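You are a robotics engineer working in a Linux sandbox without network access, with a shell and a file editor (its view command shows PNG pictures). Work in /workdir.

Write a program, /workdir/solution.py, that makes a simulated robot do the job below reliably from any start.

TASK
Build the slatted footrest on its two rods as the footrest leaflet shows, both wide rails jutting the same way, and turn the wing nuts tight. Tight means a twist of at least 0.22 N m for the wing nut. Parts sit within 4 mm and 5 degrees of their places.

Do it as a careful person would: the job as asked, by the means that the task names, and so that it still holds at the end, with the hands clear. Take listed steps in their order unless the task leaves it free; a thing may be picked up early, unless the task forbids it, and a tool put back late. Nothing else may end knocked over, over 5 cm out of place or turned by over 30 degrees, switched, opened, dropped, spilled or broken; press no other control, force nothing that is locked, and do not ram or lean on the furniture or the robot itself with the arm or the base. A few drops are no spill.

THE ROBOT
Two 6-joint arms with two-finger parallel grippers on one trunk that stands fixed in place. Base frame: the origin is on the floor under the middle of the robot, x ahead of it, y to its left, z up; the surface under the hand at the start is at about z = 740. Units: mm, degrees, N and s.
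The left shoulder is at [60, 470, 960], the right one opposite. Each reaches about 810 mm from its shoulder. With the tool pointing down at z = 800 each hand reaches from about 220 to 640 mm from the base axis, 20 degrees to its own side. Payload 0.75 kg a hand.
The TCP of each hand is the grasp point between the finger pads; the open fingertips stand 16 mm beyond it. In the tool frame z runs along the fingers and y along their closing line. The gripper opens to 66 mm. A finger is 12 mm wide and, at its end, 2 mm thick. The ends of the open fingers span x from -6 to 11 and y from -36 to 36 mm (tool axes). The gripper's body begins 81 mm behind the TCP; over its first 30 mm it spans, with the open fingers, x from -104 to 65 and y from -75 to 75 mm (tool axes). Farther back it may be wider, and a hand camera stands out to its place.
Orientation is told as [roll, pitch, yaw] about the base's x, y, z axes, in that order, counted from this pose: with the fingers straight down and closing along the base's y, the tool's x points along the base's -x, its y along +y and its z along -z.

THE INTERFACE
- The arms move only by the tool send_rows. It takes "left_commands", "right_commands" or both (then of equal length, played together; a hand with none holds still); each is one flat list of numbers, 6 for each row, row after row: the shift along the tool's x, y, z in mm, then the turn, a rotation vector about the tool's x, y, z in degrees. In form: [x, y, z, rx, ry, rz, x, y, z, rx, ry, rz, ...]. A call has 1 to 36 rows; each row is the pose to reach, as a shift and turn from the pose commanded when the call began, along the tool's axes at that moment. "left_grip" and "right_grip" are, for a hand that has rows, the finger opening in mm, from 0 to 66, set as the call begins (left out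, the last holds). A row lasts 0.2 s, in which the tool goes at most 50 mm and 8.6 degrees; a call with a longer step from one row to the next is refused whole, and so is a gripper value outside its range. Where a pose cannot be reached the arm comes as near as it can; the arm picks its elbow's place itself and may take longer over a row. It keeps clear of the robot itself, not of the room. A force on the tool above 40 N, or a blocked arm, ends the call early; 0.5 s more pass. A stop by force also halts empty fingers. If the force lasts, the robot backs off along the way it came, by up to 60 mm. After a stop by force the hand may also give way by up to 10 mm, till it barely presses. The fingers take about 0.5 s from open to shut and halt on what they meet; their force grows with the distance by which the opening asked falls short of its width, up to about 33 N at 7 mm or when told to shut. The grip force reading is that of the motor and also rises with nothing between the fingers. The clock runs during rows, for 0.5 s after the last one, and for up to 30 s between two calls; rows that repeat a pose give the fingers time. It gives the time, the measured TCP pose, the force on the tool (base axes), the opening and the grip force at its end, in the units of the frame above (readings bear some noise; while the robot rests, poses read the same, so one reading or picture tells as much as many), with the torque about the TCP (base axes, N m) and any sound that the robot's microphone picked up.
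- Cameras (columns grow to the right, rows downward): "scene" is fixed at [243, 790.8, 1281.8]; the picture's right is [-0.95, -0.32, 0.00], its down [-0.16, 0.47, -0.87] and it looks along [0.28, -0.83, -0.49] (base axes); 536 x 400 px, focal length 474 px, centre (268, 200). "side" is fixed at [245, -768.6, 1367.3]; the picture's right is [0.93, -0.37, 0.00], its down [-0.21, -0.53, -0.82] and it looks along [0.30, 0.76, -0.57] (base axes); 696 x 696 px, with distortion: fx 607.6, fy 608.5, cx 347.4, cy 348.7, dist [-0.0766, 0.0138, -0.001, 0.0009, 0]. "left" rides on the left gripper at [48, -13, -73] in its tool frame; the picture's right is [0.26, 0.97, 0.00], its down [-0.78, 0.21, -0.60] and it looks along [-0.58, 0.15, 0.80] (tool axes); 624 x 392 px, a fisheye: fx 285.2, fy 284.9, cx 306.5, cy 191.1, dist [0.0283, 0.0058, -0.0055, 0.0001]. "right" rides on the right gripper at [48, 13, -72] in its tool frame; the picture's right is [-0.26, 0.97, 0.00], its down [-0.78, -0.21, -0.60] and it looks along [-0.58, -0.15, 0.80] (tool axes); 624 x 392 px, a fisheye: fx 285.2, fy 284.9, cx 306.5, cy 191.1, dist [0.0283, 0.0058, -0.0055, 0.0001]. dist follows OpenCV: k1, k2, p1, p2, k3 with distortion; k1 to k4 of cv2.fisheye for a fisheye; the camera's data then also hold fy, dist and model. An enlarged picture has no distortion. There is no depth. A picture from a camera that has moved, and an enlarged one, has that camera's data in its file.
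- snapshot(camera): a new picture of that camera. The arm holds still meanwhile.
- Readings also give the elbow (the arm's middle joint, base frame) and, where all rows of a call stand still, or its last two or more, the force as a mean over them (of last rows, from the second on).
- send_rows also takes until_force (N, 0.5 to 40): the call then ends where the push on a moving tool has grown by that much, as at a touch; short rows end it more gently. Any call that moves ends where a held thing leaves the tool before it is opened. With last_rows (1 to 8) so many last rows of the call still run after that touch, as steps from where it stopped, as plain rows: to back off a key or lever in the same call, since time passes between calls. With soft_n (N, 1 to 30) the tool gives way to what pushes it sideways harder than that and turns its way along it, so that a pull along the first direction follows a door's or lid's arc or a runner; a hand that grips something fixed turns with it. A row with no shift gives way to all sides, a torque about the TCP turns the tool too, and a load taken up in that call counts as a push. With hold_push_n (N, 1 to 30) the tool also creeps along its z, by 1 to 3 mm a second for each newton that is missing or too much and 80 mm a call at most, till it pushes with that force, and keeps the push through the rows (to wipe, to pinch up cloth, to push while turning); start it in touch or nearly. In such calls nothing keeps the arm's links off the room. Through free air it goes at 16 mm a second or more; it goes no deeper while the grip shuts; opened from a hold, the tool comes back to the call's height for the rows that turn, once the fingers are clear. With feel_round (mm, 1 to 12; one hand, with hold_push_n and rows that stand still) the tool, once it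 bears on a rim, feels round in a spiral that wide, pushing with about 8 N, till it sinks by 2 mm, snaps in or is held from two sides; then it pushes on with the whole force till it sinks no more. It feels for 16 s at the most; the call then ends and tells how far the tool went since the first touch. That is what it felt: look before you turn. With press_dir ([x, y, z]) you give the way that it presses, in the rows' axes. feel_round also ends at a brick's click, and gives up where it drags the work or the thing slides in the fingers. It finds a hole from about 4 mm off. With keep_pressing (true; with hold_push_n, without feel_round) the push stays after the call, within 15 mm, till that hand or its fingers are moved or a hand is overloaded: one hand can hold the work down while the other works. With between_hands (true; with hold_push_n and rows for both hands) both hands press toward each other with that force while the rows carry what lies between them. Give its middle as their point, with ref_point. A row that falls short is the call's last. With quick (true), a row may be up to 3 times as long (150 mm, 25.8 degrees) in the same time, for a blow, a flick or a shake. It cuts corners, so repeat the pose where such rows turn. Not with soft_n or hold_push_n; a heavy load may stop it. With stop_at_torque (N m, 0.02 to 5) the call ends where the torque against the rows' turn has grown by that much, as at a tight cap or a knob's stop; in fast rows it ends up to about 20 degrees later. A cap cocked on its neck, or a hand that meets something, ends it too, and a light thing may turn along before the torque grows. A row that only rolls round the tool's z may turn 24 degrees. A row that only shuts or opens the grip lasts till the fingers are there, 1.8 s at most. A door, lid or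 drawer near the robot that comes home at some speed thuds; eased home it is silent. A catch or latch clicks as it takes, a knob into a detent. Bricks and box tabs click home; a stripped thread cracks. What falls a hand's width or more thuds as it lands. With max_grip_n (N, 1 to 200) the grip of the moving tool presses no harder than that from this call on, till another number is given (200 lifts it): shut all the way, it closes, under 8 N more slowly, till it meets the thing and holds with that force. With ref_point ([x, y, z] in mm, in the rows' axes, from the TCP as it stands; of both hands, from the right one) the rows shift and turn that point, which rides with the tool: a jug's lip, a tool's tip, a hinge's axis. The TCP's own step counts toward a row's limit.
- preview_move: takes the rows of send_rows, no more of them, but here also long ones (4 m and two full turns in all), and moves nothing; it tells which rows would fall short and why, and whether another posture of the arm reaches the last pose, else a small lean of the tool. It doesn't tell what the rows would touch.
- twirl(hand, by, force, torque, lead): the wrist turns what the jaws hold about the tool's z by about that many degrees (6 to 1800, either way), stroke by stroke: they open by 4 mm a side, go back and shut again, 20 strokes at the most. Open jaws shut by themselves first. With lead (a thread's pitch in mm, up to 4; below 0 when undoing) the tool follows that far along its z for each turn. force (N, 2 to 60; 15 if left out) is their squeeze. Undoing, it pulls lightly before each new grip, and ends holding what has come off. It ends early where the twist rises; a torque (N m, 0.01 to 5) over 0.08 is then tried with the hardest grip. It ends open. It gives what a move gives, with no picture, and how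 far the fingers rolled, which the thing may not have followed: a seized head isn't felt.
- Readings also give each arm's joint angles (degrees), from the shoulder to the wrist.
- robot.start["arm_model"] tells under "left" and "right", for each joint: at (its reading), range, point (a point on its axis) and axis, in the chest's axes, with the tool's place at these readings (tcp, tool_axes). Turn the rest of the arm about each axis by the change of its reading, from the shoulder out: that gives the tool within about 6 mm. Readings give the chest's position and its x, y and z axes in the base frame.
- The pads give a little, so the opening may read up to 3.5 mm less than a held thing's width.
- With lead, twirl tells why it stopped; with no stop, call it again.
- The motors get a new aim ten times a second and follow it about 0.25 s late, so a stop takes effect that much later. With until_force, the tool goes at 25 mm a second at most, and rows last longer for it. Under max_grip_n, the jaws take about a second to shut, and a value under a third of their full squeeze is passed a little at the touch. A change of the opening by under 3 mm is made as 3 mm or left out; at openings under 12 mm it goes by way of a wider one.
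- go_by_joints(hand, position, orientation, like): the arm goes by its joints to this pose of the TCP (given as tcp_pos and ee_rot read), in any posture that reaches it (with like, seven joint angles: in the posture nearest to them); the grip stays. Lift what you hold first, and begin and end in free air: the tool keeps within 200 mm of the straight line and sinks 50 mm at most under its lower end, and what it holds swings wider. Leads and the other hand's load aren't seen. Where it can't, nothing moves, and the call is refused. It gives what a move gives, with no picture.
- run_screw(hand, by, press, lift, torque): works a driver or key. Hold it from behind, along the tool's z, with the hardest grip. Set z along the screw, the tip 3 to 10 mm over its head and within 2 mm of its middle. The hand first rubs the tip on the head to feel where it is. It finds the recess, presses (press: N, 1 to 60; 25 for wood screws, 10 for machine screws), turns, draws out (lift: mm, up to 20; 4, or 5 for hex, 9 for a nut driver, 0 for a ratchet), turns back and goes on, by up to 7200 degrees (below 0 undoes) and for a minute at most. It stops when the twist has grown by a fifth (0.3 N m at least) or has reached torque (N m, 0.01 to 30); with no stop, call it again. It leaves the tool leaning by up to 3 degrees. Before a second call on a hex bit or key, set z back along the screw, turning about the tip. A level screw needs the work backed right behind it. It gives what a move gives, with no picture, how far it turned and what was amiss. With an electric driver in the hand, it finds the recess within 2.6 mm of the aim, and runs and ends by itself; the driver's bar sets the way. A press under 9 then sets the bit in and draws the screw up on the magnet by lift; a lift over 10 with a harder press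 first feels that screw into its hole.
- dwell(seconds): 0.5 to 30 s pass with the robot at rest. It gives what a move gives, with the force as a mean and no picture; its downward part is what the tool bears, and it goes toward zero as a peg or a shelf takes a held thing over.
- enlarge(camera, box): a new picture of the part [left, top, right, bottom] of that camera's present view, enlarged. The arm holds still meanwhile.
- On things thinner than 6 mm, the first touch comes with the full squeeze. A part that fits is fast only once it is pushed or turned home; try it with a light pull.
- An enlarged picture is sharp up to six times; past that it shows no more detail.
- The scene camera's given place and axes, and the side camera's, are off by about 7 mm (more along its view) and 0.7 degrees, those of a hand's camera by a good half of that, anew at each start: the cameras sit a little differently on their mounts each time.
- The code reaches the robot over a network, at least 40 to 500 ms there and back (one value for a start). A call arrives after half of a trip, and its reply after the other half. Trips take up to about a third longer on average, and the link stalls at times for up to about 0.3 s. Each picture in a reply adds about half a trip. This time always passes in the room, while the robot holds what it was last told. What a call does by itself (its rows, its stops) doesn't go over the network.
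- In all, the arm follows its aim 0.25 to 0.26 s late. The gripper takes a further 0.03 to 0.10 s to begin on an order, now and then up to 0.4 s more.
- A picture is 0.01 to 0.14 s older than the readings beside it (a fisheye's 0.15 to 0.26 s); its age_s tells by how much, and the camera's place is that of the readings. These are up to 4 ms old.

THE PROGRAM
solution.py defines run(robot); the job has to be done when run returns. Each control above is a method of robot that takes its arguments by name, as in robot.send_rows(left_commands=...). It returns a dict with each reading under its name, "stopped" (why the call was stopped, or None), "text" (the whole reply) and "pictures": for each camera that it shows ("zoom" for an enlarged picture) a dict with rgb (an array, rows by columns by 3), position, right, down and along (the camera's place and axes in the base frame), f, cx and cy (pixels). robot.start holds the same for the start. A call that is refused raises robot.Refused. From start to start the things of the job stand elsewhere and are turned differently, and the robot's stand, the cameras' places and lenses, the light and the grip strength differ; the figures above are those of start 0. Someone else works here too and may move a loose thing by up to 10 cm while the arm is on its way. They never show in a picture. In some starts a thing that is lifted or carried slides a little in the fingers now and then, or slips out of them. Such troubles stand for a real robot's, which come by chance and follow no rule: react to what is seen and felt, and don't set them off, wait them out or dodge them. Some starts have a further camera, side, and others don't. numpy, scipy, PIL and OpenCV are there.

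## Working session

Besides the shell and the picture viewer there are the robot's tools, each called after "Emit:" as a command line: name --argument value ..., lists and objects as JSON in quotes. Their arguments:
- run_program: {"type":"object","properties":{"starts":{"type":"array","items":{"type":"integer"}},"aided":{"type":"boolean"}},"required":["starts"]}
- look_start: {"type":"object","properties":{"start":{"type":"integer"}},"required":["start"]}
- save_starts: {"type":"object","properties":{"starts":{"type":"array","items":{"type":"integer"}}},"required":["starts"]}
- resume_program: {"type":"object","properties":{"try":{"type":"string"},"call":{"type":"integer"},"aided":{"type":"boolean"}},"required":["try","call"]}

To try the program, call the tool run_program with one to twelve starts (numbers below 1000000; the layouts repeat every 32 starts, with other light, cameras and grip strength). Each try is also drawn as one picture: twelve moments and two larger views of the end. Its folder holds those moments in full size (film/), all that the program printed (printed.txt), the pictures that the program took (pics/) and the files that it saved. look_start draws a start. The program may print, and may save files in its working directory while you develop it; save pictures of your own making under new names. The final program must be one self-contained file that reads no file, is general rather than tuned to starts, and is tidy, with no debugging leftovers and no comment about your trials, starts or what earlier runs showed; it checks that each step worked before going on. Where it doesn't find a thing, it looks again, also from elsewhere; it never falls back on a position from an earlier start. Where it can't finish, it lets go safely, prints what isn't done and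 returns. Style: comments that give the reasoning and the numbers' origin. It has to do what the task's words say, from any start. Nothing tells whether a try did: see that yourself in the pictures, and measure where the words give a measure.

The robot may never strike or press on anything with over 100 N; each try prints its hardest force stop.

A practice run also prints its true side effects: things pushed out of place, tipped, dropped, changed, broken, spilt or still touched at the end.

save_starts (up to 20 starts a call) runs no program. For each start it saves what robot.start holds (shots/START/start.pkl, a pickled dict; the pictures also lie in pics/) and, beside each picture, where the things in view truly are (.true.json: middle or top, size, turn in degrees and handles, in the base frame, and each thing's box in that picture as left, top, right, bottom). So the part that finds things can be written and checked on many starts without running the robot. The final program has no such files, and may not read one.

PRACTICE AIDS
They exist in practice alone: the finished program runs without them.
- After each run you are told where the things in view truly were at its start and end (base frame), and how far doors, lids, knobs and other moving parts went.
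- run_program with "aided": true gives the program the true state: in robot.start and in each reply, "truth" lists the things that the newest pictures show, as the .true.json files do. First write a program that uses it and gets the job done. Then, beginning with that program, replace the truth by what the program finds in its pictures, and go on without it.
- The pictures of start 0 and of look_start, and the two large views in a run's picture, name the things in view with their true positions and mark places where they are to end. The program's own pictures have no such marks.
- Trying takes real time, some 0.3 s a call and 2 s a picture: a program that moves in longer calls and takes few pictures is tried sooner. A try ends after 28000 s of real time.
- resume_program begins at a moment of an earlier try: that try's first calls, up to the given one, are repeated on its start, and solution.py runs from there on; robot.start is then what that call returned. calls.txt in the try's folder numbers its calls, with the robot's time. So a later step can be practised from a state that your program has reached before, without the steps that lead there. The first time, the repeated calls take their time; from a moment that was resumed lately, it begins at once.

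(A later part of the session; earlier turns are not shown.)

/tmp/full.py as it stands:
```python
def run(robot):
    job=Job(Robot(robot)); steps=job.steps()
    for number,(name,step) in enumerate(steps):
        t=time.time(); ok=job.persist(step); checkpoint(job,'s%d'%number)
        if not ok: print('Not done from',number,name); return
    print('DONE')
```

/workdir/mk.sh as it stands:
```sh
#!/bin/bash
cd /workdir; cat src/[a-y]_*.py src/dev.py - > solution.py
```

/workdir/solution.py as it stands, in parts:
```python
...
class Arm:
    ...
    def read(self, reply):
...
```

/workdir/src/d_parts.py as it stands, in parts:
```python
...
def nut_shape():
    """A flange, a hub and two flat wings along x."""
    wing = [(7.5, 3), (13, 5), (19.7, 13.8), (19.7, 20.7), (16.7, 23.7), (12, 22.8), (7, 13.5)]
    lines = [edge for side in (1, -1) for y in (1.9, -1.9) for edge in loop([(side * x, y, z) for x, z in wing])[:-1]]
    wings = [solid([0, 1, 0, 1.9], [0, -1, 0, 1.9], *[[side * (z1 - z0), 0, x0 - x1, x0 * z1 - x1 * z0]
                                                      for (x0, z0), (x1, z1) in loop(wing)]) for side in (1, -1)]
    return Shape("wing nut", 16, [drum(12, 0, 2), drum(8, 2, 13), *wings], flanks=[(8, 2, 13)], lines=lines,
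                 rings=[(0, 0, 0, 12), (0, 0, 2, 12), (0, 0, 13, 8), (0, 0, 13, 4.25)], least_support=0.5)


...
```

```bash
cd /workdir; cat src/g_rig.py src/h_job.py
```

```text
# ---------------------------------------------------------------------------------------------------------------
# Moving and looking
# ---------------------------------------------------------------------------------------------------------------
class Rig:
    """Both arms with their cameras. All poses are in the calibrated frame."""

    def __init__(self, robot):
        self.robot = robot
        self.left, self.right = self.arms = [Arm(robot.start, side) for side in ("left", "right")]
        self.lenses = {arm: Lens(robot.start["pictures"][arm.side]) for arm in self.arms}

    def other(self, arm):
        return self.right if arm is self.left else self.left

    def note(self, reply):
        for arm in self.arms:
            arm.read(reply)
        return reply

    def sync(self, arm):
        """Rows count from the commanded pose, which no reading gives. An absolute aim makes it known."""
        arm.goal = arm.q.copy()
        arm.aim = arm.q + arm.bias(arm.q)[0]
        p, R = (a[0] for a in arm.chain(arm.aim)[:2])
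        angles = Rotation.from_matrix(R @ TOOL_DOWN).as_euler("xyz", degrees=True)
        try:
            self.note(self.robot.go_by_joints(hand=arm.side, position=p.tolist(), orientation=angles.tolist(),
                                              like=np.insert(arm.aim, 2, 0.0).tolist()))
        except self.robot.Refused:
            arm.aim = arm.q.copy()   # a stop sets the commanded pose to the measured one

    def play(self, aims, grips=None, **options):
        """Sends joint aims {arm: rows of angles} as tool rows."""
        count = max(len(rows) for rows in aims.values())
        for first in range(0, count, 36):
            call, ends = dict(options, quick=True), {}
            for arm, rows in aims.items():
                part = rows[np.minimum(np.arange(first, min(first + 36, count)), len(rows) - 1)]
                p, R = arm.chain(np.r_[[arm.aim], part])[:2]
                call[arm.side + "_commands"] = np.c_[(p[1:] - p[0]) @ R[0], turn_of(R[0].T @ R[1:])].ravel().tolist()
                if grips and arm in grips and first == 0:
                    call[arm.side + "_grip"] = float(grips[arm])
                ends[arm] = part[-1]
            stopped = self.note(self.robot.send_rows(**call))["stopped"]
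            for arm in aims:
                arm.aim = ends[arm]
            if stopped:
                for arm in aims:
                    self.sync(arm)
                raise Trouble(f"a move was {stopped}")

    def follow(self, paths, grips=None, shake=0):
        """Runs joint paths {arm: rows}, aiming ahead by what sag and friction will take off.

        Friction leaves a joint anywhere within its breakaway angle. A dying shake of so many rows at the end
        leaves it near the middle of that band."""
        aims = {}
        for arm, path in paths.items():
            way = np.clip(np.diff(np.r_[[arm.goal], path], axis=0) / 0.1, -1, 1)
            rows = path + arm.bias(path) + DRAG * way
            rest = path[-1] + arm.bias(path[-1])
            if shake:
                size = np.geomspace(np.array([2.0, 1.3, 2.0, 2.0, 2.0, 1.6]), 0.45, shake) * BREAKAWAY
                sign = (-1.0) ** np.arange(shake)[:, None] * np.array([1, 1, -1, 1, 1, 1])
                aims[arm] = np.r_[rows, rest + size * sign, rest]
            else:
                aims[arm] = np.r_[rows, rows[-1:], rest]
            arm.goal = path[-1]
        self.play(aims, grips)

    def paths(self, plans, speed):
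        """Joint rows along straight lines through {arm: poses}. Both arms pass their poses at the same moments."""
        paths = {arm: [arm.goal] for arm in plans}
        for targets in zip(*plans.values()):
            legs = [(arm, *arm.pose(paths[arm][-1]), p, R) for arm, (p, R) in zip(plans, targets)]
            count = int(max(max(np.linalg.norm(p - p0), 3 * np.linalg.norm(turn_of(R @ R0.T)))
                            for _, p0, R0, p, R in legs) / (0.2 * speed)) + 1
            for arm, p0, R0, p, R in legs:
                path, w = paths[arm], turn_of(R @ R0.T)
                path += [path[-1]] * (len(path) > 1)   # a repeated row keeps the corner from being cut
                for s in np.arange(1, count + 1) / count:
                    path.append(arm.solve(p0 + s * (p - p0), turn(s * w) @ R0, path[-1]))
        return {arm: np.array(path[1:]) for arm, path in paths.items()}

    def move(self, plans, grips=None, speed=200.0, shake=0):
        self.follow(self.paths(plans, speed), grips, shake)

    def plunge(self, depths):
        """Lowers by {arm: mm} with the shoulders alone. Friction holds the other joints, so the aim is kept."""
        paths = {}
        for arm, depth in depths.items():
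            lever = np.linalg.norm((arm.pose()[0] - arm.shoulder)[:2])
            arm.goal = arm.q.copy()
            paths[arm] = arm.q + np.linspace(0, np.degrees(depth / lever), 8)[1:, None] * np.eye(6)[1]
        self.follow(paths)

    def roll(self, arm, angle):
        """Turns the last joint alone, clockwise as seen from behind the fingers."""
        steps = np.linspace(0, angle, int(abs(angle) / 20) + 2)[1:]
        self.play({arm: arm.aim + np.r_[steps, angle][:, None] * np.eye(6)[5]})
        arm.goal = arm.q.copy()

    def grip(self, grips, force=200):
        self.play({arm: arm.aim[None] for arm in grips}, grips, max_grip_n=force)

    def look(self, arm, point=None, radius=0.0):
        """The camera's whole picture, or an enlargement of what lies within the radius of a point."""
        if point is None:
            return View(arm, self.robot.snapshot(camera=arm.side)["pictures"][arm.side], self.other(arm))
        eye, axes = (a[0] for a in arm.cameras(arm.q))
        lens = self.lenses[arm]
        half = np.clip(lens.f[0] * radius / np.linalg.norm(point - eye), 40, 190)
        middle = np.clip(lens.pixels((point - eye) @ axes), half, lens.size - half)
        box = [int(edge) for edge in (*(middle - half), *(middle + half))]
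        return View(arm, self.robot.enlarge(camera=arm.side, box=box)["pictures"]["zoom"], self.other(arm))


# ---------------------------------------------------------------------------------------------------------------
# Handling the parts on the table
# ---------------------------------------------------------------------------------------------------------------
# x, y, z, azimuth, lean and roll of the left hand; the right one mirrors it. The poses cover the work area from
# above the rods, and swing every joint far enough for its offset to show.
SURVEY = [(330, 300, 1000, -20, -15, 0), (450, 330, 960, -15, -20, 0), (450, 200, 960, -35, -10, 0),
          (540, 190, 960, -30, 20, 0), (560, 200, 960, -30, 25, 75), (580, 250, 960, -25, 30, 150),
          (480, 250, 1050, -25, 0, 100), (380, 190, 960, -75, 15, 0), (420, 300, 960, 20, 10, 0),
          (480, 300, 960, -20, 0, -75), (520, 330, 960, -20, 10, -150), (330, 220, 960, -40, -10, -40)]
PARKED = (330, 380, 960, -20, 10, 0)
HOVER = 45.0   # the hand looks at a part from this height; the fingertips then pass over everything that lies flat


def mirrored(arm, x, y, z, azimuth, lean, roll):
    side = np.sign(arm.shoulder[1])
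    return np.array([x, side * y, z], float), stance(side * azimuth, lean, side * roll)


def opening_for(shape):
    """Enough to clear the part by some millimetres on each side, and no more, since neighbours may lie close."""
    return min(66.0, shape.width + (10 if shape.is_bar else 16))


class Bench(Rig):
    """The robot together with what it knows of the things on the table."""

    def __init__(self, robot):
        super().__init__(robot)
        self.base, self.rods, self.clutter = None, {}, np.zeros((0, 3))
        self.stack, self.loose = [], []       # the parts on the rods, the base rail first, and those on the table
        self.loads, self.origins = {}, {}     # for each hand: what it holds, in its frame, and where it took it

    def survey(self, attempt):
        """Pictures of the work area; each further attempt takes them from other places."""
        shift = attempt ** 0.5 * (20 * heading(135 * attempt) + 8 * UP)
        views = []
        for pose in SURVEY:
            self.move({arm: [mirrored(arm, *pose[:3] + shift, *pose[3:])] for arm in self.arms},
                      {arm: 12 for arm in self.arms})   # nearly shut, the fingers hide least
            views += [self.look(arm) for arm in self.arms]
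        self.move({arm: [mirrored(arm, *PARKED)] for arm in self.arms})
        return views

    def find_all(self, views):
        if len(self.stack) <= 1:   # later the base rail is covered, and the rods are sighted for each part anyway
            found = find_base(views)
            if found is None:
                raise Trouble("the rail with the two rods was not found")
            self.base, self.rods, self.stack = found[0], dict(zip(self.arms, found[1])), [found[0]]
        self.loose = find_loose(views, self.stack)
        self.clutter = self.clutter[distance(self.covers(), self.clutter) > 15]
        log('found', sorted((p.shape.name[-4:], *p.p[:2].round().astype(int).tolist(), round(p.yaw)) for p in self.loose))

    def get_bearings(self, attempt):
        """Calibrates the arms and finds everything."""
        for arm in self.arms:
            self.sync(arm)
        views = self.survey(attempt)
        sightings = matched_features(views)
        calibrate(views, self.arms, sightings, (80, 40, 20, 10, 5, 3, 2, 2))
        self.find_all(views)
        points, miss = calibrate(views, self.arms, with_landmarks(sightings, views, self.parts()), (5, 3, 2))
        log('calibrated', miss, len(points))
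        # Whatever else stands up from the table, the leaflet above all, is known only by its features.
        self.clutter = points[points[:, 2] > TABLE + 6]
        self.find_all(views)

    def parts(self, but=None):
        return [part for part in (*self.stack, *self.rods.values(), *self.loose) if part is not but]

    def obstacles(self, but=None):
        return np.concatenate([STAND, self.clutter, *(part.outline() for part in self.parts(but))])

    def covers(self, but=None):
        return [s for part in self.parts(but) for s in part.solids()]

    def travel(self, arm, pose, opening=None, shake=0):
        """Up, across and down. Takes the shortest way that leaves 30 mm of room, so loads are carried low."""
        start, obstacles = arm.pose(arm.goal), self.obstacles()
        load = self.loads[arm].solids() if arm in self.loads else ()
        middle = (start[0] + pose[0]) / 2
        outward = turn([0, 0, azimuth_of(middle - arm.shoulder) - facing(pose[1])]) @ pose[1]
        vias = [[]] + [[(np.array([x, y, middle[2]]), R)] for x in (middle[0], 400, 340)
                       for y, R in ((middle[1], outward), (start[0][1], start[1]))]
        lowest = max(start[0][2], pose[0][2])
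        routes = []
        for height, via in itertools.product([lowest, *np.arange(lowest + 35, 990, 35)], vias):
            route = [start] + [raised(corner, height - corner[0][2]) for corner in (start, *via, pose)] + [pose]
            route = [b for a, b in zip(route, route[1:]) if np.linalg.norm(b[0] - a[0]) > 2 or b is pose]
            routes.append((len(between([start] + route, 10)) + (height - lowest) / 5 * bool(load), route))
        best, best_cost = None, np.inf
        for cost, route in sorted(routes, key=lambda entry: entry[0]):
            if cost >= best_cost:
                break
            rooms = [clearance(arm, [step], max(arm.gap, opening or 0), obstacles, load)
                     for step in between([start] + route, 20)]
            cost += (np.clip(30 - np.array(rooms), 0, None) ** 2).sum() / 20
            if cost < best_cost and min(rooms) > 2:
                path = self.paths({arm: route}, 200)
                if arm.allows(path[arm]):
                    best, best_cost = path, cost
        if best is None:
            raise Trouble(f"no free way for the {arm.side} arm")
        self.follow(best, opening and {arm: opening}, shake)

    def carry(self, poses):
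        """Takes a load to {arm: pose}. Two hands with a bar between them go up, across and down together."""
        if len(poses) == 1:
            return self.travel(*next(iter(poses.items())))
        routes = {arm: (arm.pose(arm.goal), pose) for arm, pose in poses.items()}
        self.move({arm: [raised(a, max(0, b[0][2] - a[0][2])), raised(b, max(0, a[0][2] - b[0][2])), b]
                   for arm, (a, b) in routes.items()}, speed=120)

    def park(self, arm):
        self.travel(arm, mirrored(arm, *PARKED))

    def withdraw(self, arms):
        """Opens the jaws wherever they are, lifts them straight up and parks."""
        self.grip({arm: min(66, arm.gap + 14) for arm in arms})
        poses = {arm: arm.pose(arm.goal) for arm in arms}
        self.move({arm: [raised(pose, np.clip(PARKED[2] - pose[0][2], 0, 80))] for arm, pose in poses.items()}, speed=80)
        for arm in arms:
            self.park(arm)

    def plan_grips(self, arms, part, lean=0):
        """Poses {arm: pose} for taking the part, and their cost; infinite where there is no room."""
        obstacles, poses, total = self.obstacles(part), {}, 0.0
        for arm in arms:
            choices = (grip_choices(arm, part, lean) if len(arms) == 1
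                       else end_grip_choices(part, part.hole_near(arm.shoulder)))
            poses[arm], cost = best_grip(arm, choices, opening_for(part.shape), obstacles)
            total += cost
        return poses, total

    def look_before_gripping(self, arm, part, pose):
        """The part as the hand's own camera finds it; measured so, the calibration's errors drop out."""
        shape = part.shape
        pivot = part.hole_near(pose[0] + 40 * heading(facing(pose[1]))) + (12 if shape is NUT else LAYER) * UP
        view = self.look(arm) if shape.is_bar else self.look(arm, part.at(pivot), 45)
        fit = Fit(view, part, [5, 5, 2, 0, 0, {NUT: 4, SPACER: 0}.get(shape, 1)], pivot, covers=self.covers(part))
        # A bar that was pushed along itself still fits with its long edges; only its hole tells.
        hole = Fit(view, fit.part, [0.5, 0.5, 0.5, 0, 0, 0], pivot, 8) if shape.is_bar else fit
        log('hover', shape.name, fit.support, hole.support, fit.point - part.at(pivot), view, fit.part)
        if min(fit.support, hole.support + 0.2 * shape.is_bar) < shape.least_support:
            raise Trouble(f"the {shape.name} is not where it was seen")
        return fit.part

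    def close_on(self, shape, poses, force=200):
        """From above, brings the open jaws to {arm: pose} and shuts them on a part."""
        self.move({arm: [raised(pose, 30)] for arm, pose in poses.items()}, shake=8)
        self.move({arm: [pose] for arm, pose in poses.items()}, speed=40)
        log('down', [arm.pose()[0] - poses[arm][0] for arm in poses])
        if shape is NUT:
            # A descent ends up to 5 mm high, too much for the short hub. Between hub and flange in width,
            # the jaws slide down the one until they rest on the other.
            self.grip({arm: 20 for arm in poses})
            log('loose', [(arm.gap, arm.pose()[0] - poses[arm][0]) for arm in poses])
            self.plunge({arm: arm.pose()[0][2] - p[2] + 10 for arm, (p, R) in poses.items()})
            log('flange', [(arm.gap, arm.pose()[0] - poses[arm][0], arm.force) for arm in poses])
        self.grip({arm: 0 for arm in poses}, force)
        log('shut', [(arm.gap, arm.pose()[0] - poses[arm][0]) for arm in poses])
        for arm in poses:
            if not -4 < arm.gap - shape.width < 2:   # the pads give by up to 3.5 mm
                raise Trouble(f"the jaws shut to {arm.gap} mm on the {shape.name}")

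    def pick(self, arms, part, lean=0):
        poses, cost = self.plan_grips(arms, part, lean)
        if cost == np.inf:
            raise Trouble(f"no room for the fingers round the {part.shape.name}")
        for arm in arms:
            self.travel(arm, raised(poses[arm], HOVER), opening_for(part.shape))
        seen = {arm: self.look_before_gripping(arm, part, poses[arm]) for arm in arms}
        for arm, (p, R) in poses.items():
            change = seen[arm].R @ part.R.T
            poses[arm] = seen[arm].p + change @ (p - part.p), change @ R
        self.close_on(part.shape, poses)
        for arm in arms:
            self.loads[arm], self.origins[arm] = seen[arm].seen_from(*arm.pose()), arm.pose()
            self.loads[arm].p[1] *= part.shape.is_bar   # the jaws have drawn a small part to their middle
        self.loose.remove(part)
        self.move({arm: [raised(pose, HOVER)] for arm, pose in poses.items()}, speed=80)
        for arm in arms:
            self.check_load(arm)

    def check_load(self, arm):
        """Measures how the part sits in the hand."""
        load = self.loads[arm]
        p, R = arm.pose()
        pivot = (np.array([0, 0, 5.0]) - load.p) @ load.R * (1, 0, 0) * load.shape.is_bar + 10 * UP
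        view = self.look(arm) if load.shape.is_bar else self.look(arm, load.carried(p, R).at(pivot), 40)
        pose = view.tools[arm]
        twist = {NUT: 6, SPACER: 0}.get(load.shape, 2)
        fit = Fit(view, load.carried(*pose), [3, 3, 3, 3, 3, twist], pivot)
        if fit.support < load.shape.least_support + 0.1:   # it may have slid or swung between the pads
            swung = [load.carried(-PAD, np.eye(3)).carried(PAD, turn([0, angle, 0])) for angle in range(-24, 25, 8)]
            fit = max([fit] + [Fit(view, part.carried(*pose), [8, 8, 10, 4, 4, twist], pivot) for part in swung],
                      key=lambda fit: fit.support)
        log('load', load.shape.name, fit.support, fit.point - load.carried(*pose).at(pivot),
            turn_of(fit.part.R @ load.carried(*pose).R.T), 'up', fit.part.R[:, 2], view, fit.part)
        if fit.support < load.shape.least_support - 0.1:
            raise Trouble(f"the {load.shape.name} does not sit in the {arm.side} hand as it should")
        self.loads[arm] = fit.part.seen_from(*pose)

    def holding(self, arm, part):
        """The pose in which the hand has its load where the given part is."""
        R = part.R @ self.loads[arm].R.T
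        return part.p - R @ self.loads[arm].p, R

    def free_spot(self, arm, takers, lean):
        """Where to lay the load so that the takers can get it: near the middle, between the robot and the rail."""
        load, obstacles = self.loads[arm], self.obstacles()
        shape = load.shape
        if shape is SPACER:
            yaws = [azimuth_of([380, 0, 0] - arm.shoulder) - facing(load.R.T)]
        else:
            yaws = [self.base.yaw] if shape is RAIL else [self.base.yaw + flip - 90 * (shape is NUT) for flip in (0, 180)]
        spots = [Part(shape, [x, y, TABLE], yaw)
                 for x in range(290, 471, 15) for y in range(-120, 81, 20) for yaw in yaws]

        def twist(spot):
            p, R = self.holding(arm, spot)
            return abs(wrap(facing(R) - azimuth_of(p - arm.shoulder)))

        for spot in sorted(spots, key=lambda spot: np.hypot(spot.p[0] - 400, spot.p[1]) + twist(spot) / 2):
            if (twist(spot) < 160 and distance(spot.solids(), obstacles).min() > 25
                    and best_grip(arm, [(0, self.holding(arm, spot))], opening_for(shape), obstacles)[1] < 8
                    and self.plan_grips(takers, spot, lean)[1] < 25):
                return spot
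        raise Trouble(f"no free spot for the {shape.name}")

    def lay_down(self, arm, spot):
        self.travel(arm, raised(self.holding(arm, spot), HOVER - 10))
        self.check_load(arm)
        pose = self.holding(arm, spot)
        self.move({arm: [raised(pose, -3)]}, speed=40)   # a little deeper, so that the table is sure to bear it
        part = self.loads.pop(arm).carried(*arm.pose())
        log('laid', part.p - spot.p, part.R[:, 2])
        self.loose.append(Part(part.shape, [*part.p[:2], TABLE], part.yaw))
        self.grip({arm: opening_for(part.shape)})
        self.move({arm: [raised(pose, HOVER)]}, speed=100)
        return self.loose[-1]
```

```bash
cd /workdir; cat src/i_thread.py src/j_nuts.py
```

```text
# ---------------------------------------------------------------------------------------------------------------
# Putting parts on the rods
# ---------------------------------------------------------------------------------------------------------------
SIGHTING_HEIGHT = 30.0   # from here the hand's camera sees the rod below the part that it holds
ENTERED = 3.5            # a part that misses stops within 3 mm of the tip; one that enters goes 5 mm or more
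NUT_DROP = 8.0           # a nut slips this far over the tip before its thread takes


class Stacker(Bench):
    def hole(self, arm):
        """The lower end of the load's hole next to the hand, in the hand's frame."""
        return self.loads[arm].at(self.loads[arm].hole_near(np.zeros(3)))

    def over_rod(self, arm, height):
        """The pose in which the load is upright, with its hole that high above the tip of the arm's own rod."""
        load, tip = self.loads[arm], self.rods[arm].p
        if load.shape.is_bar:
            yaw = self.base.yaw + 180 * (abs(wrap(load.carried(*arm.pose()).yaw - self.base.yaw)) > 90)
        else:
            yaw = azimuth_of(tip - arm.shoulder) - facing(load.R.T)
        R = turn([0, 0, yaw]) @ load.R.T
        return tip + height * UP - R @ self.hole(arm), R

    def gap_to_rod(self, arm):
        """From the rod's tip to the load's hole."""
        p, R = arm.pose()
        return p + R @ self.hole(arm) - self.rods[arm].p

    def sight_rods(self, arms):
        """Finds the rods' tips from two places. The same cameras see the loads, so their errors drop out."""
        across = self.over_rod(arms[0], 0)[1][:, 1]
        fits = {arm: [] for arm in arms}
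        step = 80 if len(arms) == 2 else 55   # far enough for the load to leave the tip in view
        for aside in (-step * np.sign(across[0]) * across, np.zeros(3)):
            poses = {arm: self.over_rod(arm, SIGHTING_HEIGHT) for arm in arms}
            self.move({arm: [(p + aside, R)] for arm, (p, R) in poses.items()}, speed=120, shake=6)
            for arm in arms:
                self.check_load(arm)
                view = self.look(arm, self.rods[arm].p - 20 * UP, 35)
                covers = self.loads[arm].carried(*view.tools[arm]).solids(1.0) + self.covers(self.rods[arm])
                fit = Fit(view, self.rods[arm], [4, 4, 3, 0, 0, 0], covers=covers)
                log('rod', fit.support, fit.point - self.rods[arm].p, np.sqrt(np.diag(fit.spread))[:3], view, fit.part)
                fits[arm].append(fit)
        for arm in arms:
            if min(fit.support for fit in fits[arm]) < 0.45:
                raise Trouble(f"the {arm.side} rod is not where it was")
            # The rod's apparent width is a poor measure of its distance, so little is believed along each ray.
            rays = [unit(fit.point - fit.view.eye) for fit in fits[arm]]
            spreads = [fit.spread[:3, :3] + 0.02 * np.eye(3) + 25 * np.outer(ray, ray) for fit, ray in zip(fits[arm], rays)]
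            tip = weighted_mean([fit.point for fit in fits[arm]], spreads)
            log('tip', tip, tip - self.rods[arm].p, [tip - fit.point for fit in fits[arm]])
            self.rods[arm].p = tip
        if len(arms) == 2:
            # Along a bar the two cameras face each other and err opposite ways. Holes and rods are equally far
            # apart, so the mean is right for both, and the arms don't pull against each other.
            along = self.base.R[:, 0]
            misfit = (self.gap_to_rod(arms[0]) - self.gap_to_rod(arms[1])) @ along * along / 2
            self.rods[arms[0]].p, self.rods[arms[1]].p = self.rods[arms[0]].p + misfit, self.rods[arms[1]].p - misfit

    def line_up(self, arms, waiting, tolerance):
        """Sets the holes just above the waiting arms' rods. Each try scatters by 0.8 mm; their mean miss is aimed off."""
        heights = np.array([4 if arm in waiting else -8 for arm in arms])
        misses, aim_off = [], np.zeros((len(arms), 3))
        for _ in range(8):
            poses = [self.over_rod(arm, height) for arm, height in zip(arms, heights)]
            self.move({arm: [(p + off, R)] for arm, (p, R), off in zip(arms, poses, aim_off)}, speed=60, shake=12)
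            gaps = np.array([self.gap_to_rod(arm) for arm in arms])
            for arm, gap in zip(arms, gaps):   # the plunge follows an arc about the shoulder
                reach = self.rods[arm].p - arm.shoulder
                gap[:2] += max(0, gap[2]) * reach[2] * reach[:2] / (reach[:2] @ reach[:2])
            log('set', *gaps)
            if all(np.linalg.norm(gap[:2]) < tolerance for arm, gap in zip(arms, gaps) if arm in waiting):
                return
            misses.append(gaps - heights[:, None] * UP - aim_off)
            aim_off = -np.sum(misses, 0) / (len(misses) + 1)

    def thread(self, arms):
        """Gets the rods into the load's holes. The chamfer of a rod catches a hole from 2 mm off."""
        for _ in range(4):
            self.sight_rods(arms)
            waiting = list(arms)
            for _ in range(2):
                self.line_up(arms, waiting, 0.7 if self.loads[arms[0]].shape is NUT else 1.2)
                self.plunge({arm: self.gap_to_rod(arm)[2] + 10 for arm in waiting})
                for arm in arms:
                    self.check_load(arm)
                log('plunged', [self.gap_to_rod(arm) for arm in arms])
                waiting = [arm for arm in arms if self.gap_to_rod(arm)[2] > -ENTERED]
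                if not waiting:
                    return
                self.move({arm: [self.over_rod(arm, 8 if arm in waiting else -8)] for arm in arms}, speed=60)
            self.move({arm: [self.over_rod(arm, SIGHTING_HEIGHT)] for arm in arms}, speed=60)
        raise Trouble(f"the {self.loads[arms[0]].shape.name} did not go on")

    def top_of(self, arm):
        """The height of the stack on this arm's rod."""
        rod = self.rods[arm].p
        layers = [part for part in self.stack if np.linalg.norm((part.at(part.hole_near(rod)) - rod)[:2]) < 30]
        return self.base.p[2] + LAYER * len(layers)

    def place_for(self, shape, arms):
        """The next part, where it comes to rest on these arms' rods."""
        tip = np.mean([self.rods[arm].p for arm in arms], 0)
        place = Part(shape, [*tip[:2], tip[2] - NUT_DROP if shape is NUT else self.top_of(arms[0])], self.base.yaw)
        place.p -= place.R @ shape.holes.mean(0)
        return place

    def slide_down(self, arms, place):
        """Takes the load down the rods until it rests or the hand nears a rod's tip, and lets go."""
        height = place.p[2] - self.rods[arms[0]].p[2] - 2
        obstacles = np.concatenate([rod.outline() for rod in self.rods.values()])
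        while height < -12 and min(clearance(arm, [self.over_rod(arm, height)], place.shape.width, obstacles)
                                   for arm in arms) < 8:
            height += 4
        self.move({arm: [self.over_rod(arm, height)] for arm in arms}, speed=40)
        log('slid', height, place.p[2] - self.rods[arms[0]].p[2], [self.gap_to_rod(arm) for arm in arms], [arm.force for arm in arms])
        above = {arm: [self.over_rod(arm, 25)] for arm in arms}
        self.loads.clear()
        self.grip({arm: min(66, place.shape.width + 16) for arm in arms})
        self.move(above, speed=100)

    def shows_at(self, place, arms):
        """Whether such a part sits in this place, as each hand sees it from where its whole rod shows."""
        for arm in arms:
            tip = self.rods[arm].p
            outward = azimuth_of(tip - arm.shoulder)
            self.travel(arm, (tip - 80 * heading(outward) + 55 * UP, stance(outward, 10)))
            if place.shape is NUT:
                return self.sight_nut(arm, place.p - 3 * UP) is not None
            pivot = place.hole_near(tip) + LAYER * UP
            view = self.look(arm, place.at(pivot), 55)
            fit = Fit(view, place, [2, 2, 3, 0, 0, 0.5], pivot, 55, self.covers())
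            log('mounted', fit.support, fit.point - place.at(pivot), view, fit.part)
            if fit.support < 0.6 or abs(fit.point[2] - place.at(pivot)[2]) > 4:
                return False
        return True

    def sight_nut(self, arm, point):
        """The nut that stands on the rod near this point, or None. Its wings may point anywhere."""
        view = self.look(arm, point + 12 * UP, 40)
        fit = max((Fit(view, Part(NUT, point, yaw), [2.5, 2.5, 4, 0, 0, 6], 10 * UP) for yaw in range(0, 180, 10)),
                  key=lambda fit: fit.support)
        log('nut', fit.support, fit.part.p, fit.part.yaw, view, fit.part)
        return fit.part if fit.support > NUT.least_support else None

    def fetch(self, shape, arms):
        """Gets a part of this kind into these hands, with the lean that they need at the rods."""
        # Leaning outward adds reach, and lets the camera look under the load. The nut's short hub allows least.
        lean = {SPACER: 30, NUT: 18}.get(shape, 22)
        offers = [(self.plan_grips([arm], part, lean)[1], part, arm)
                  for part in self.loose if part.shape is shape for arm in self.arms]
        if not offers:
            raise Trouble(f"no {shape.name} was found")
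        # Spacers close to the rail go first: the growing stack would bar the way to them.
        _, part, giver = min(offers, key=lambda offer: (offer[0] == np.inf, offer[0] if shape is not SPACER else
                                                        distance(self.base.solids(), offer[1].p) + offer[0] / 4))
        poses, cost = self.plan_grips(arms, part, lean)
        if shape.is_bar:   # it has to lie as on the rods, and a wide rail to jut the same way as the base rail
            ready = cost < 25 and abs(wrap(part.yaw - self.base.yaw, 360 if shape is RAIL else 180)) < 10
        else:
            ready = cost < np.inf and lean_of(poses[arms[0]][1]) > lean - 7
        if not ready:
            self.pick([giver], part, 6 if shape is NUT else lean)
            part = self.lay_down(giver, self.free_spot(giver, arms, lean))
            if giver not in arms:
                self.park(giver)
        self.pick(arms, part, lean)

    def put_on(self, place, arms):
        self.fetch(place.shape, arms)
        short = 80 * heading(0) * place.shape.is_bar   # where a bar is first sighted from
        self.carry({arm: (p - short, R) for arm in arms for p, R in [self.over_rod(arm, SIGHTING_HEIGHT)]})
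        self.thread(arms)
        self.slide_down(arms, place)
        if not self.shows_at(place, arms):
            raise Trouble(f"the {place.shape.name} is not down in its place")

    def let_go(self):
        """Frees and parks both hands. A load that is on the rods stays there; any other goes back where it lay."""
        self.loads = {arm: load for arm, load in self.loads.items() if arm.gap > load.shape.width - 6}
        holding, empty = list(self.loads), [arm for arm in self.arms if arm not in self.loads]
        if empty:
            self.withdraw(empty)
        if not holding:
            return
        gaps = np.array([self.gap_to_rod(arm) for arm in holding])
        at_rods = np.linalg.norm(gaps[:, :2], axis=1).min() < 20
        if not at_rods or gaps[:, 2].max() > -ENTERED:
            if at_rods:
                self.move({arm: [self.over_rod(arm, SIGHTING_HEIGHT)] for arm in holding}, speed=60)
            self.carry({arm: raised(self.origins[arm], HOVER) for arm in holding})
            self.move({arm: [raised(self.origins[arm], -3)] for arm in holding}, speed=40)
        self.loads.clear()
        self.withdraw(holding)


# ---------------------------------------------------------------------------------------------------------------
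# Turning the wing nuts, and the job as a whole
# ---------------------------------------------------------------------------------------------------------------
# A leaning hand wobbles as it rolls. Under the full squeeze it would rock the stack; under 10 N it loses the nut.
LIGHT_GRIP = 14
# Twists as the wrist's motor reads them (N m). Its own friction adds up to 0.17, so 0.6 leaves a wide margin over
# the 0.22 that is asked. A seated nut gains only 0.03 for each degree, so steps of some degrees are gentle.
SEATED, TIGHT = 0.3, 0.6
ROLL_END = 170.0   # the last joint ends at 175 degrees

# The leaflet's order, from the base rail up.
ORDER = [SPACER, SLAT, SPACER, SLAT, SPACER, RAIL, NUT]
ATTEMPTS = 7


class Job(Stacker):
    def nut_grip(self, arm, nut):
        """The wings between the fingers, and the hand as upright as the arm's reach allows."""
        outward = azimuth_of(nut.p - arm.shoulder)
        for lean in range(4, 40):
            pose = grip_pose(nut.p, stance(outward, lean, wrap(outward - nut.yaw, 180)), NUT_GRIP_HEIGHT)
            if overreach(arm, *raised(pose, 20)) < 0:
                break
        return pose

    def twist(self, arm):
        return -arm.torque @ arm.pose()[1][:, 2]

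    def turn_nut(self, arm, step, twist):
        """Rolls in steps until the wrist ends or meets this twist; tells whether it has met it."""
        while self.twist(arm) < twist and arm.aim[5] < ROLL_END - 1:
            self.roll(arm, min(step, ROLL_END - arm.aim[5]))
            log('twist', arm.q[5], arm.aim[5] - arm.q[5], self.twist(arm), arm.gap)
        return self.twist(arm) >= twist

    def tighten(self, arm, place):
        """Turns the nut down by half turns, looking at it before each new grip."""
        outward = heading(azimuth_of(place.p - arm.shoulder))
        self.travel(arm, raised(self.nut_grip(arm, Part(NUT, place.p, azimuth_of(outward))), HOVER), opening_for(NUT))
        point, tight, aim_off = place.p - 3 * UP, False, -1.5
        for _ in range(30):   # 7 mm at a pitch of 1.25 mm take 12 half turns
            nut = self.sight_nut(arm, point)
            if nut is None:
                raise Trouble(f"no wing nut shows on the {arm.side} rod")
            point, play = nut.p, nut.p[2] - self.top_of(arm)
            log('play', play)
            if tight:
                if play > 2.5:
                    raise Trouble(f"the {arm.side} wing nut binds above the rail")
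                return
            try:
                p, R = self.nut_grip(arm, nut)
                self.close_on(NUT, {arm: (p + aim_off * outward, R)}, LIGHT_GRIP)
                # The jaws centre the hand sideways only. Its miss along them is made up for at the next grip.
                aim_off -= 0.5 * ((arm.pose()[0] - p) @ outward + 1)
                if self.turn_nut(arm, 60 if play > 3 else 15, SEATED):
                    self.grip({arm: 0})
                    tight = self.turn_nut(arm, 4, TIGHT)
            except Trouble as trouble:
                print(f"Gripping the nut anew: {trouble}")
                log('Mishap', str(trouble))
            # The fingers go back above the wings. Opened wide instead, the lower one would catch the rail's edge.
            self.grip({arm: opening_for(NUT)})
            self.plunge({arm: -40})
            self.roll(arm, -arm.aim[5])
        raise Trouble(f"the {arm.side} wing nut does not get tight")

    def begin(self, attempt):
        self.get_bearings(attempt)
        if len(self.loose) < sum(1 if shape.is_bar else 2 for shape in ORDER) and attempt < 2:
            raise Trouble("not all parts were found")

    def mount(self, shape, arms, attempt):
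        """After a failed attempt the part may be on its rod after all, or lie anywhere."""
        place = self.place_for(shape, arms)
        if not attempt:
            self.put_on(place, arms)
        elif not self.shows_at(place, arms):
            for arm in arms:
                self.park(arm)
            self.find_all(self.survey(attempt))
            self.put_on(place, arms)
        if shape is NUT:
            self.tighten(arms[0], self.place_for(shape, arms))
        for arm in arms:
            self.park(arm)
        self.stack.append(place)

    def steps(self):
        """Each step's name and what does it. Each arm serves the rod on its own side; a bar takes both."""
        steps = [("finding the parts", self.begin)]
        for shape in ORDER:
            for arms in [self.arms] if shape.is_bar else [[self.left], [self.right]]:
                rods = "both rods" if shape.is_bar else f"the {arms[0].side} rod"
                steps.append((f"a {shape.name} on {rods}", functools.partial(self.mount, shape, arms)))
        return steps

    def succeeds(self, action, *arguments):
        try:
            action(*arguments)
            return True
        except (Trouble, self.robot.Refused) as trouble:
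            print(f"Trouble: {trouble}")
            log('Trouble', str(trouble))
            return False

    def persist(self, step):
        for attempt in range(ATTEMPTS):
            if self.succeeds(step, attempt):
                return True
            if not any(self.succeeds(self.let_go) for _ in range(3)):
                break
        return False
```

```bash
cd /workdir; sed -i 's/(0, 0, 13, 4.25)\], least_support=0.5)/(0, 0, 13, 4.25)], least_support=0.58)/' src/d_parts.py; grep -n least_support src/d_parts.py; ./mk.sh < /tmp/full.py; python3 -c "import ast;ast.parse(open('solution.py').read())"; wc solution.py; df -h /workdir
```

```text
14:    def __init__(self, name, width, solids, rings=(), flanks=(), lines=(), holes=((0, 0, 0),), least_support=0.6):
17:        width is taken where the jaws hold the part. least_support is the share of its edges that must show in a
20:        self.holes, self.least_support = np.array(holes, float), least_support
57:                 rings=[(x, y, LAYER, 5) for x, y, _ in holes], lines=lines, holes=holes, least_support=0.65)
67:                 rings=[(0, 0, 0, 12), (0, 0, 2, 12), (0, 0, 13, 8), (0, 0, 13, 4.25)], least_support=0.58)
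 1569 10111 82859 solution.py
Filesystem      Size  Used Avail Use% Mounted on
/dev/vda        252G  2.8G   79G   4% /
```

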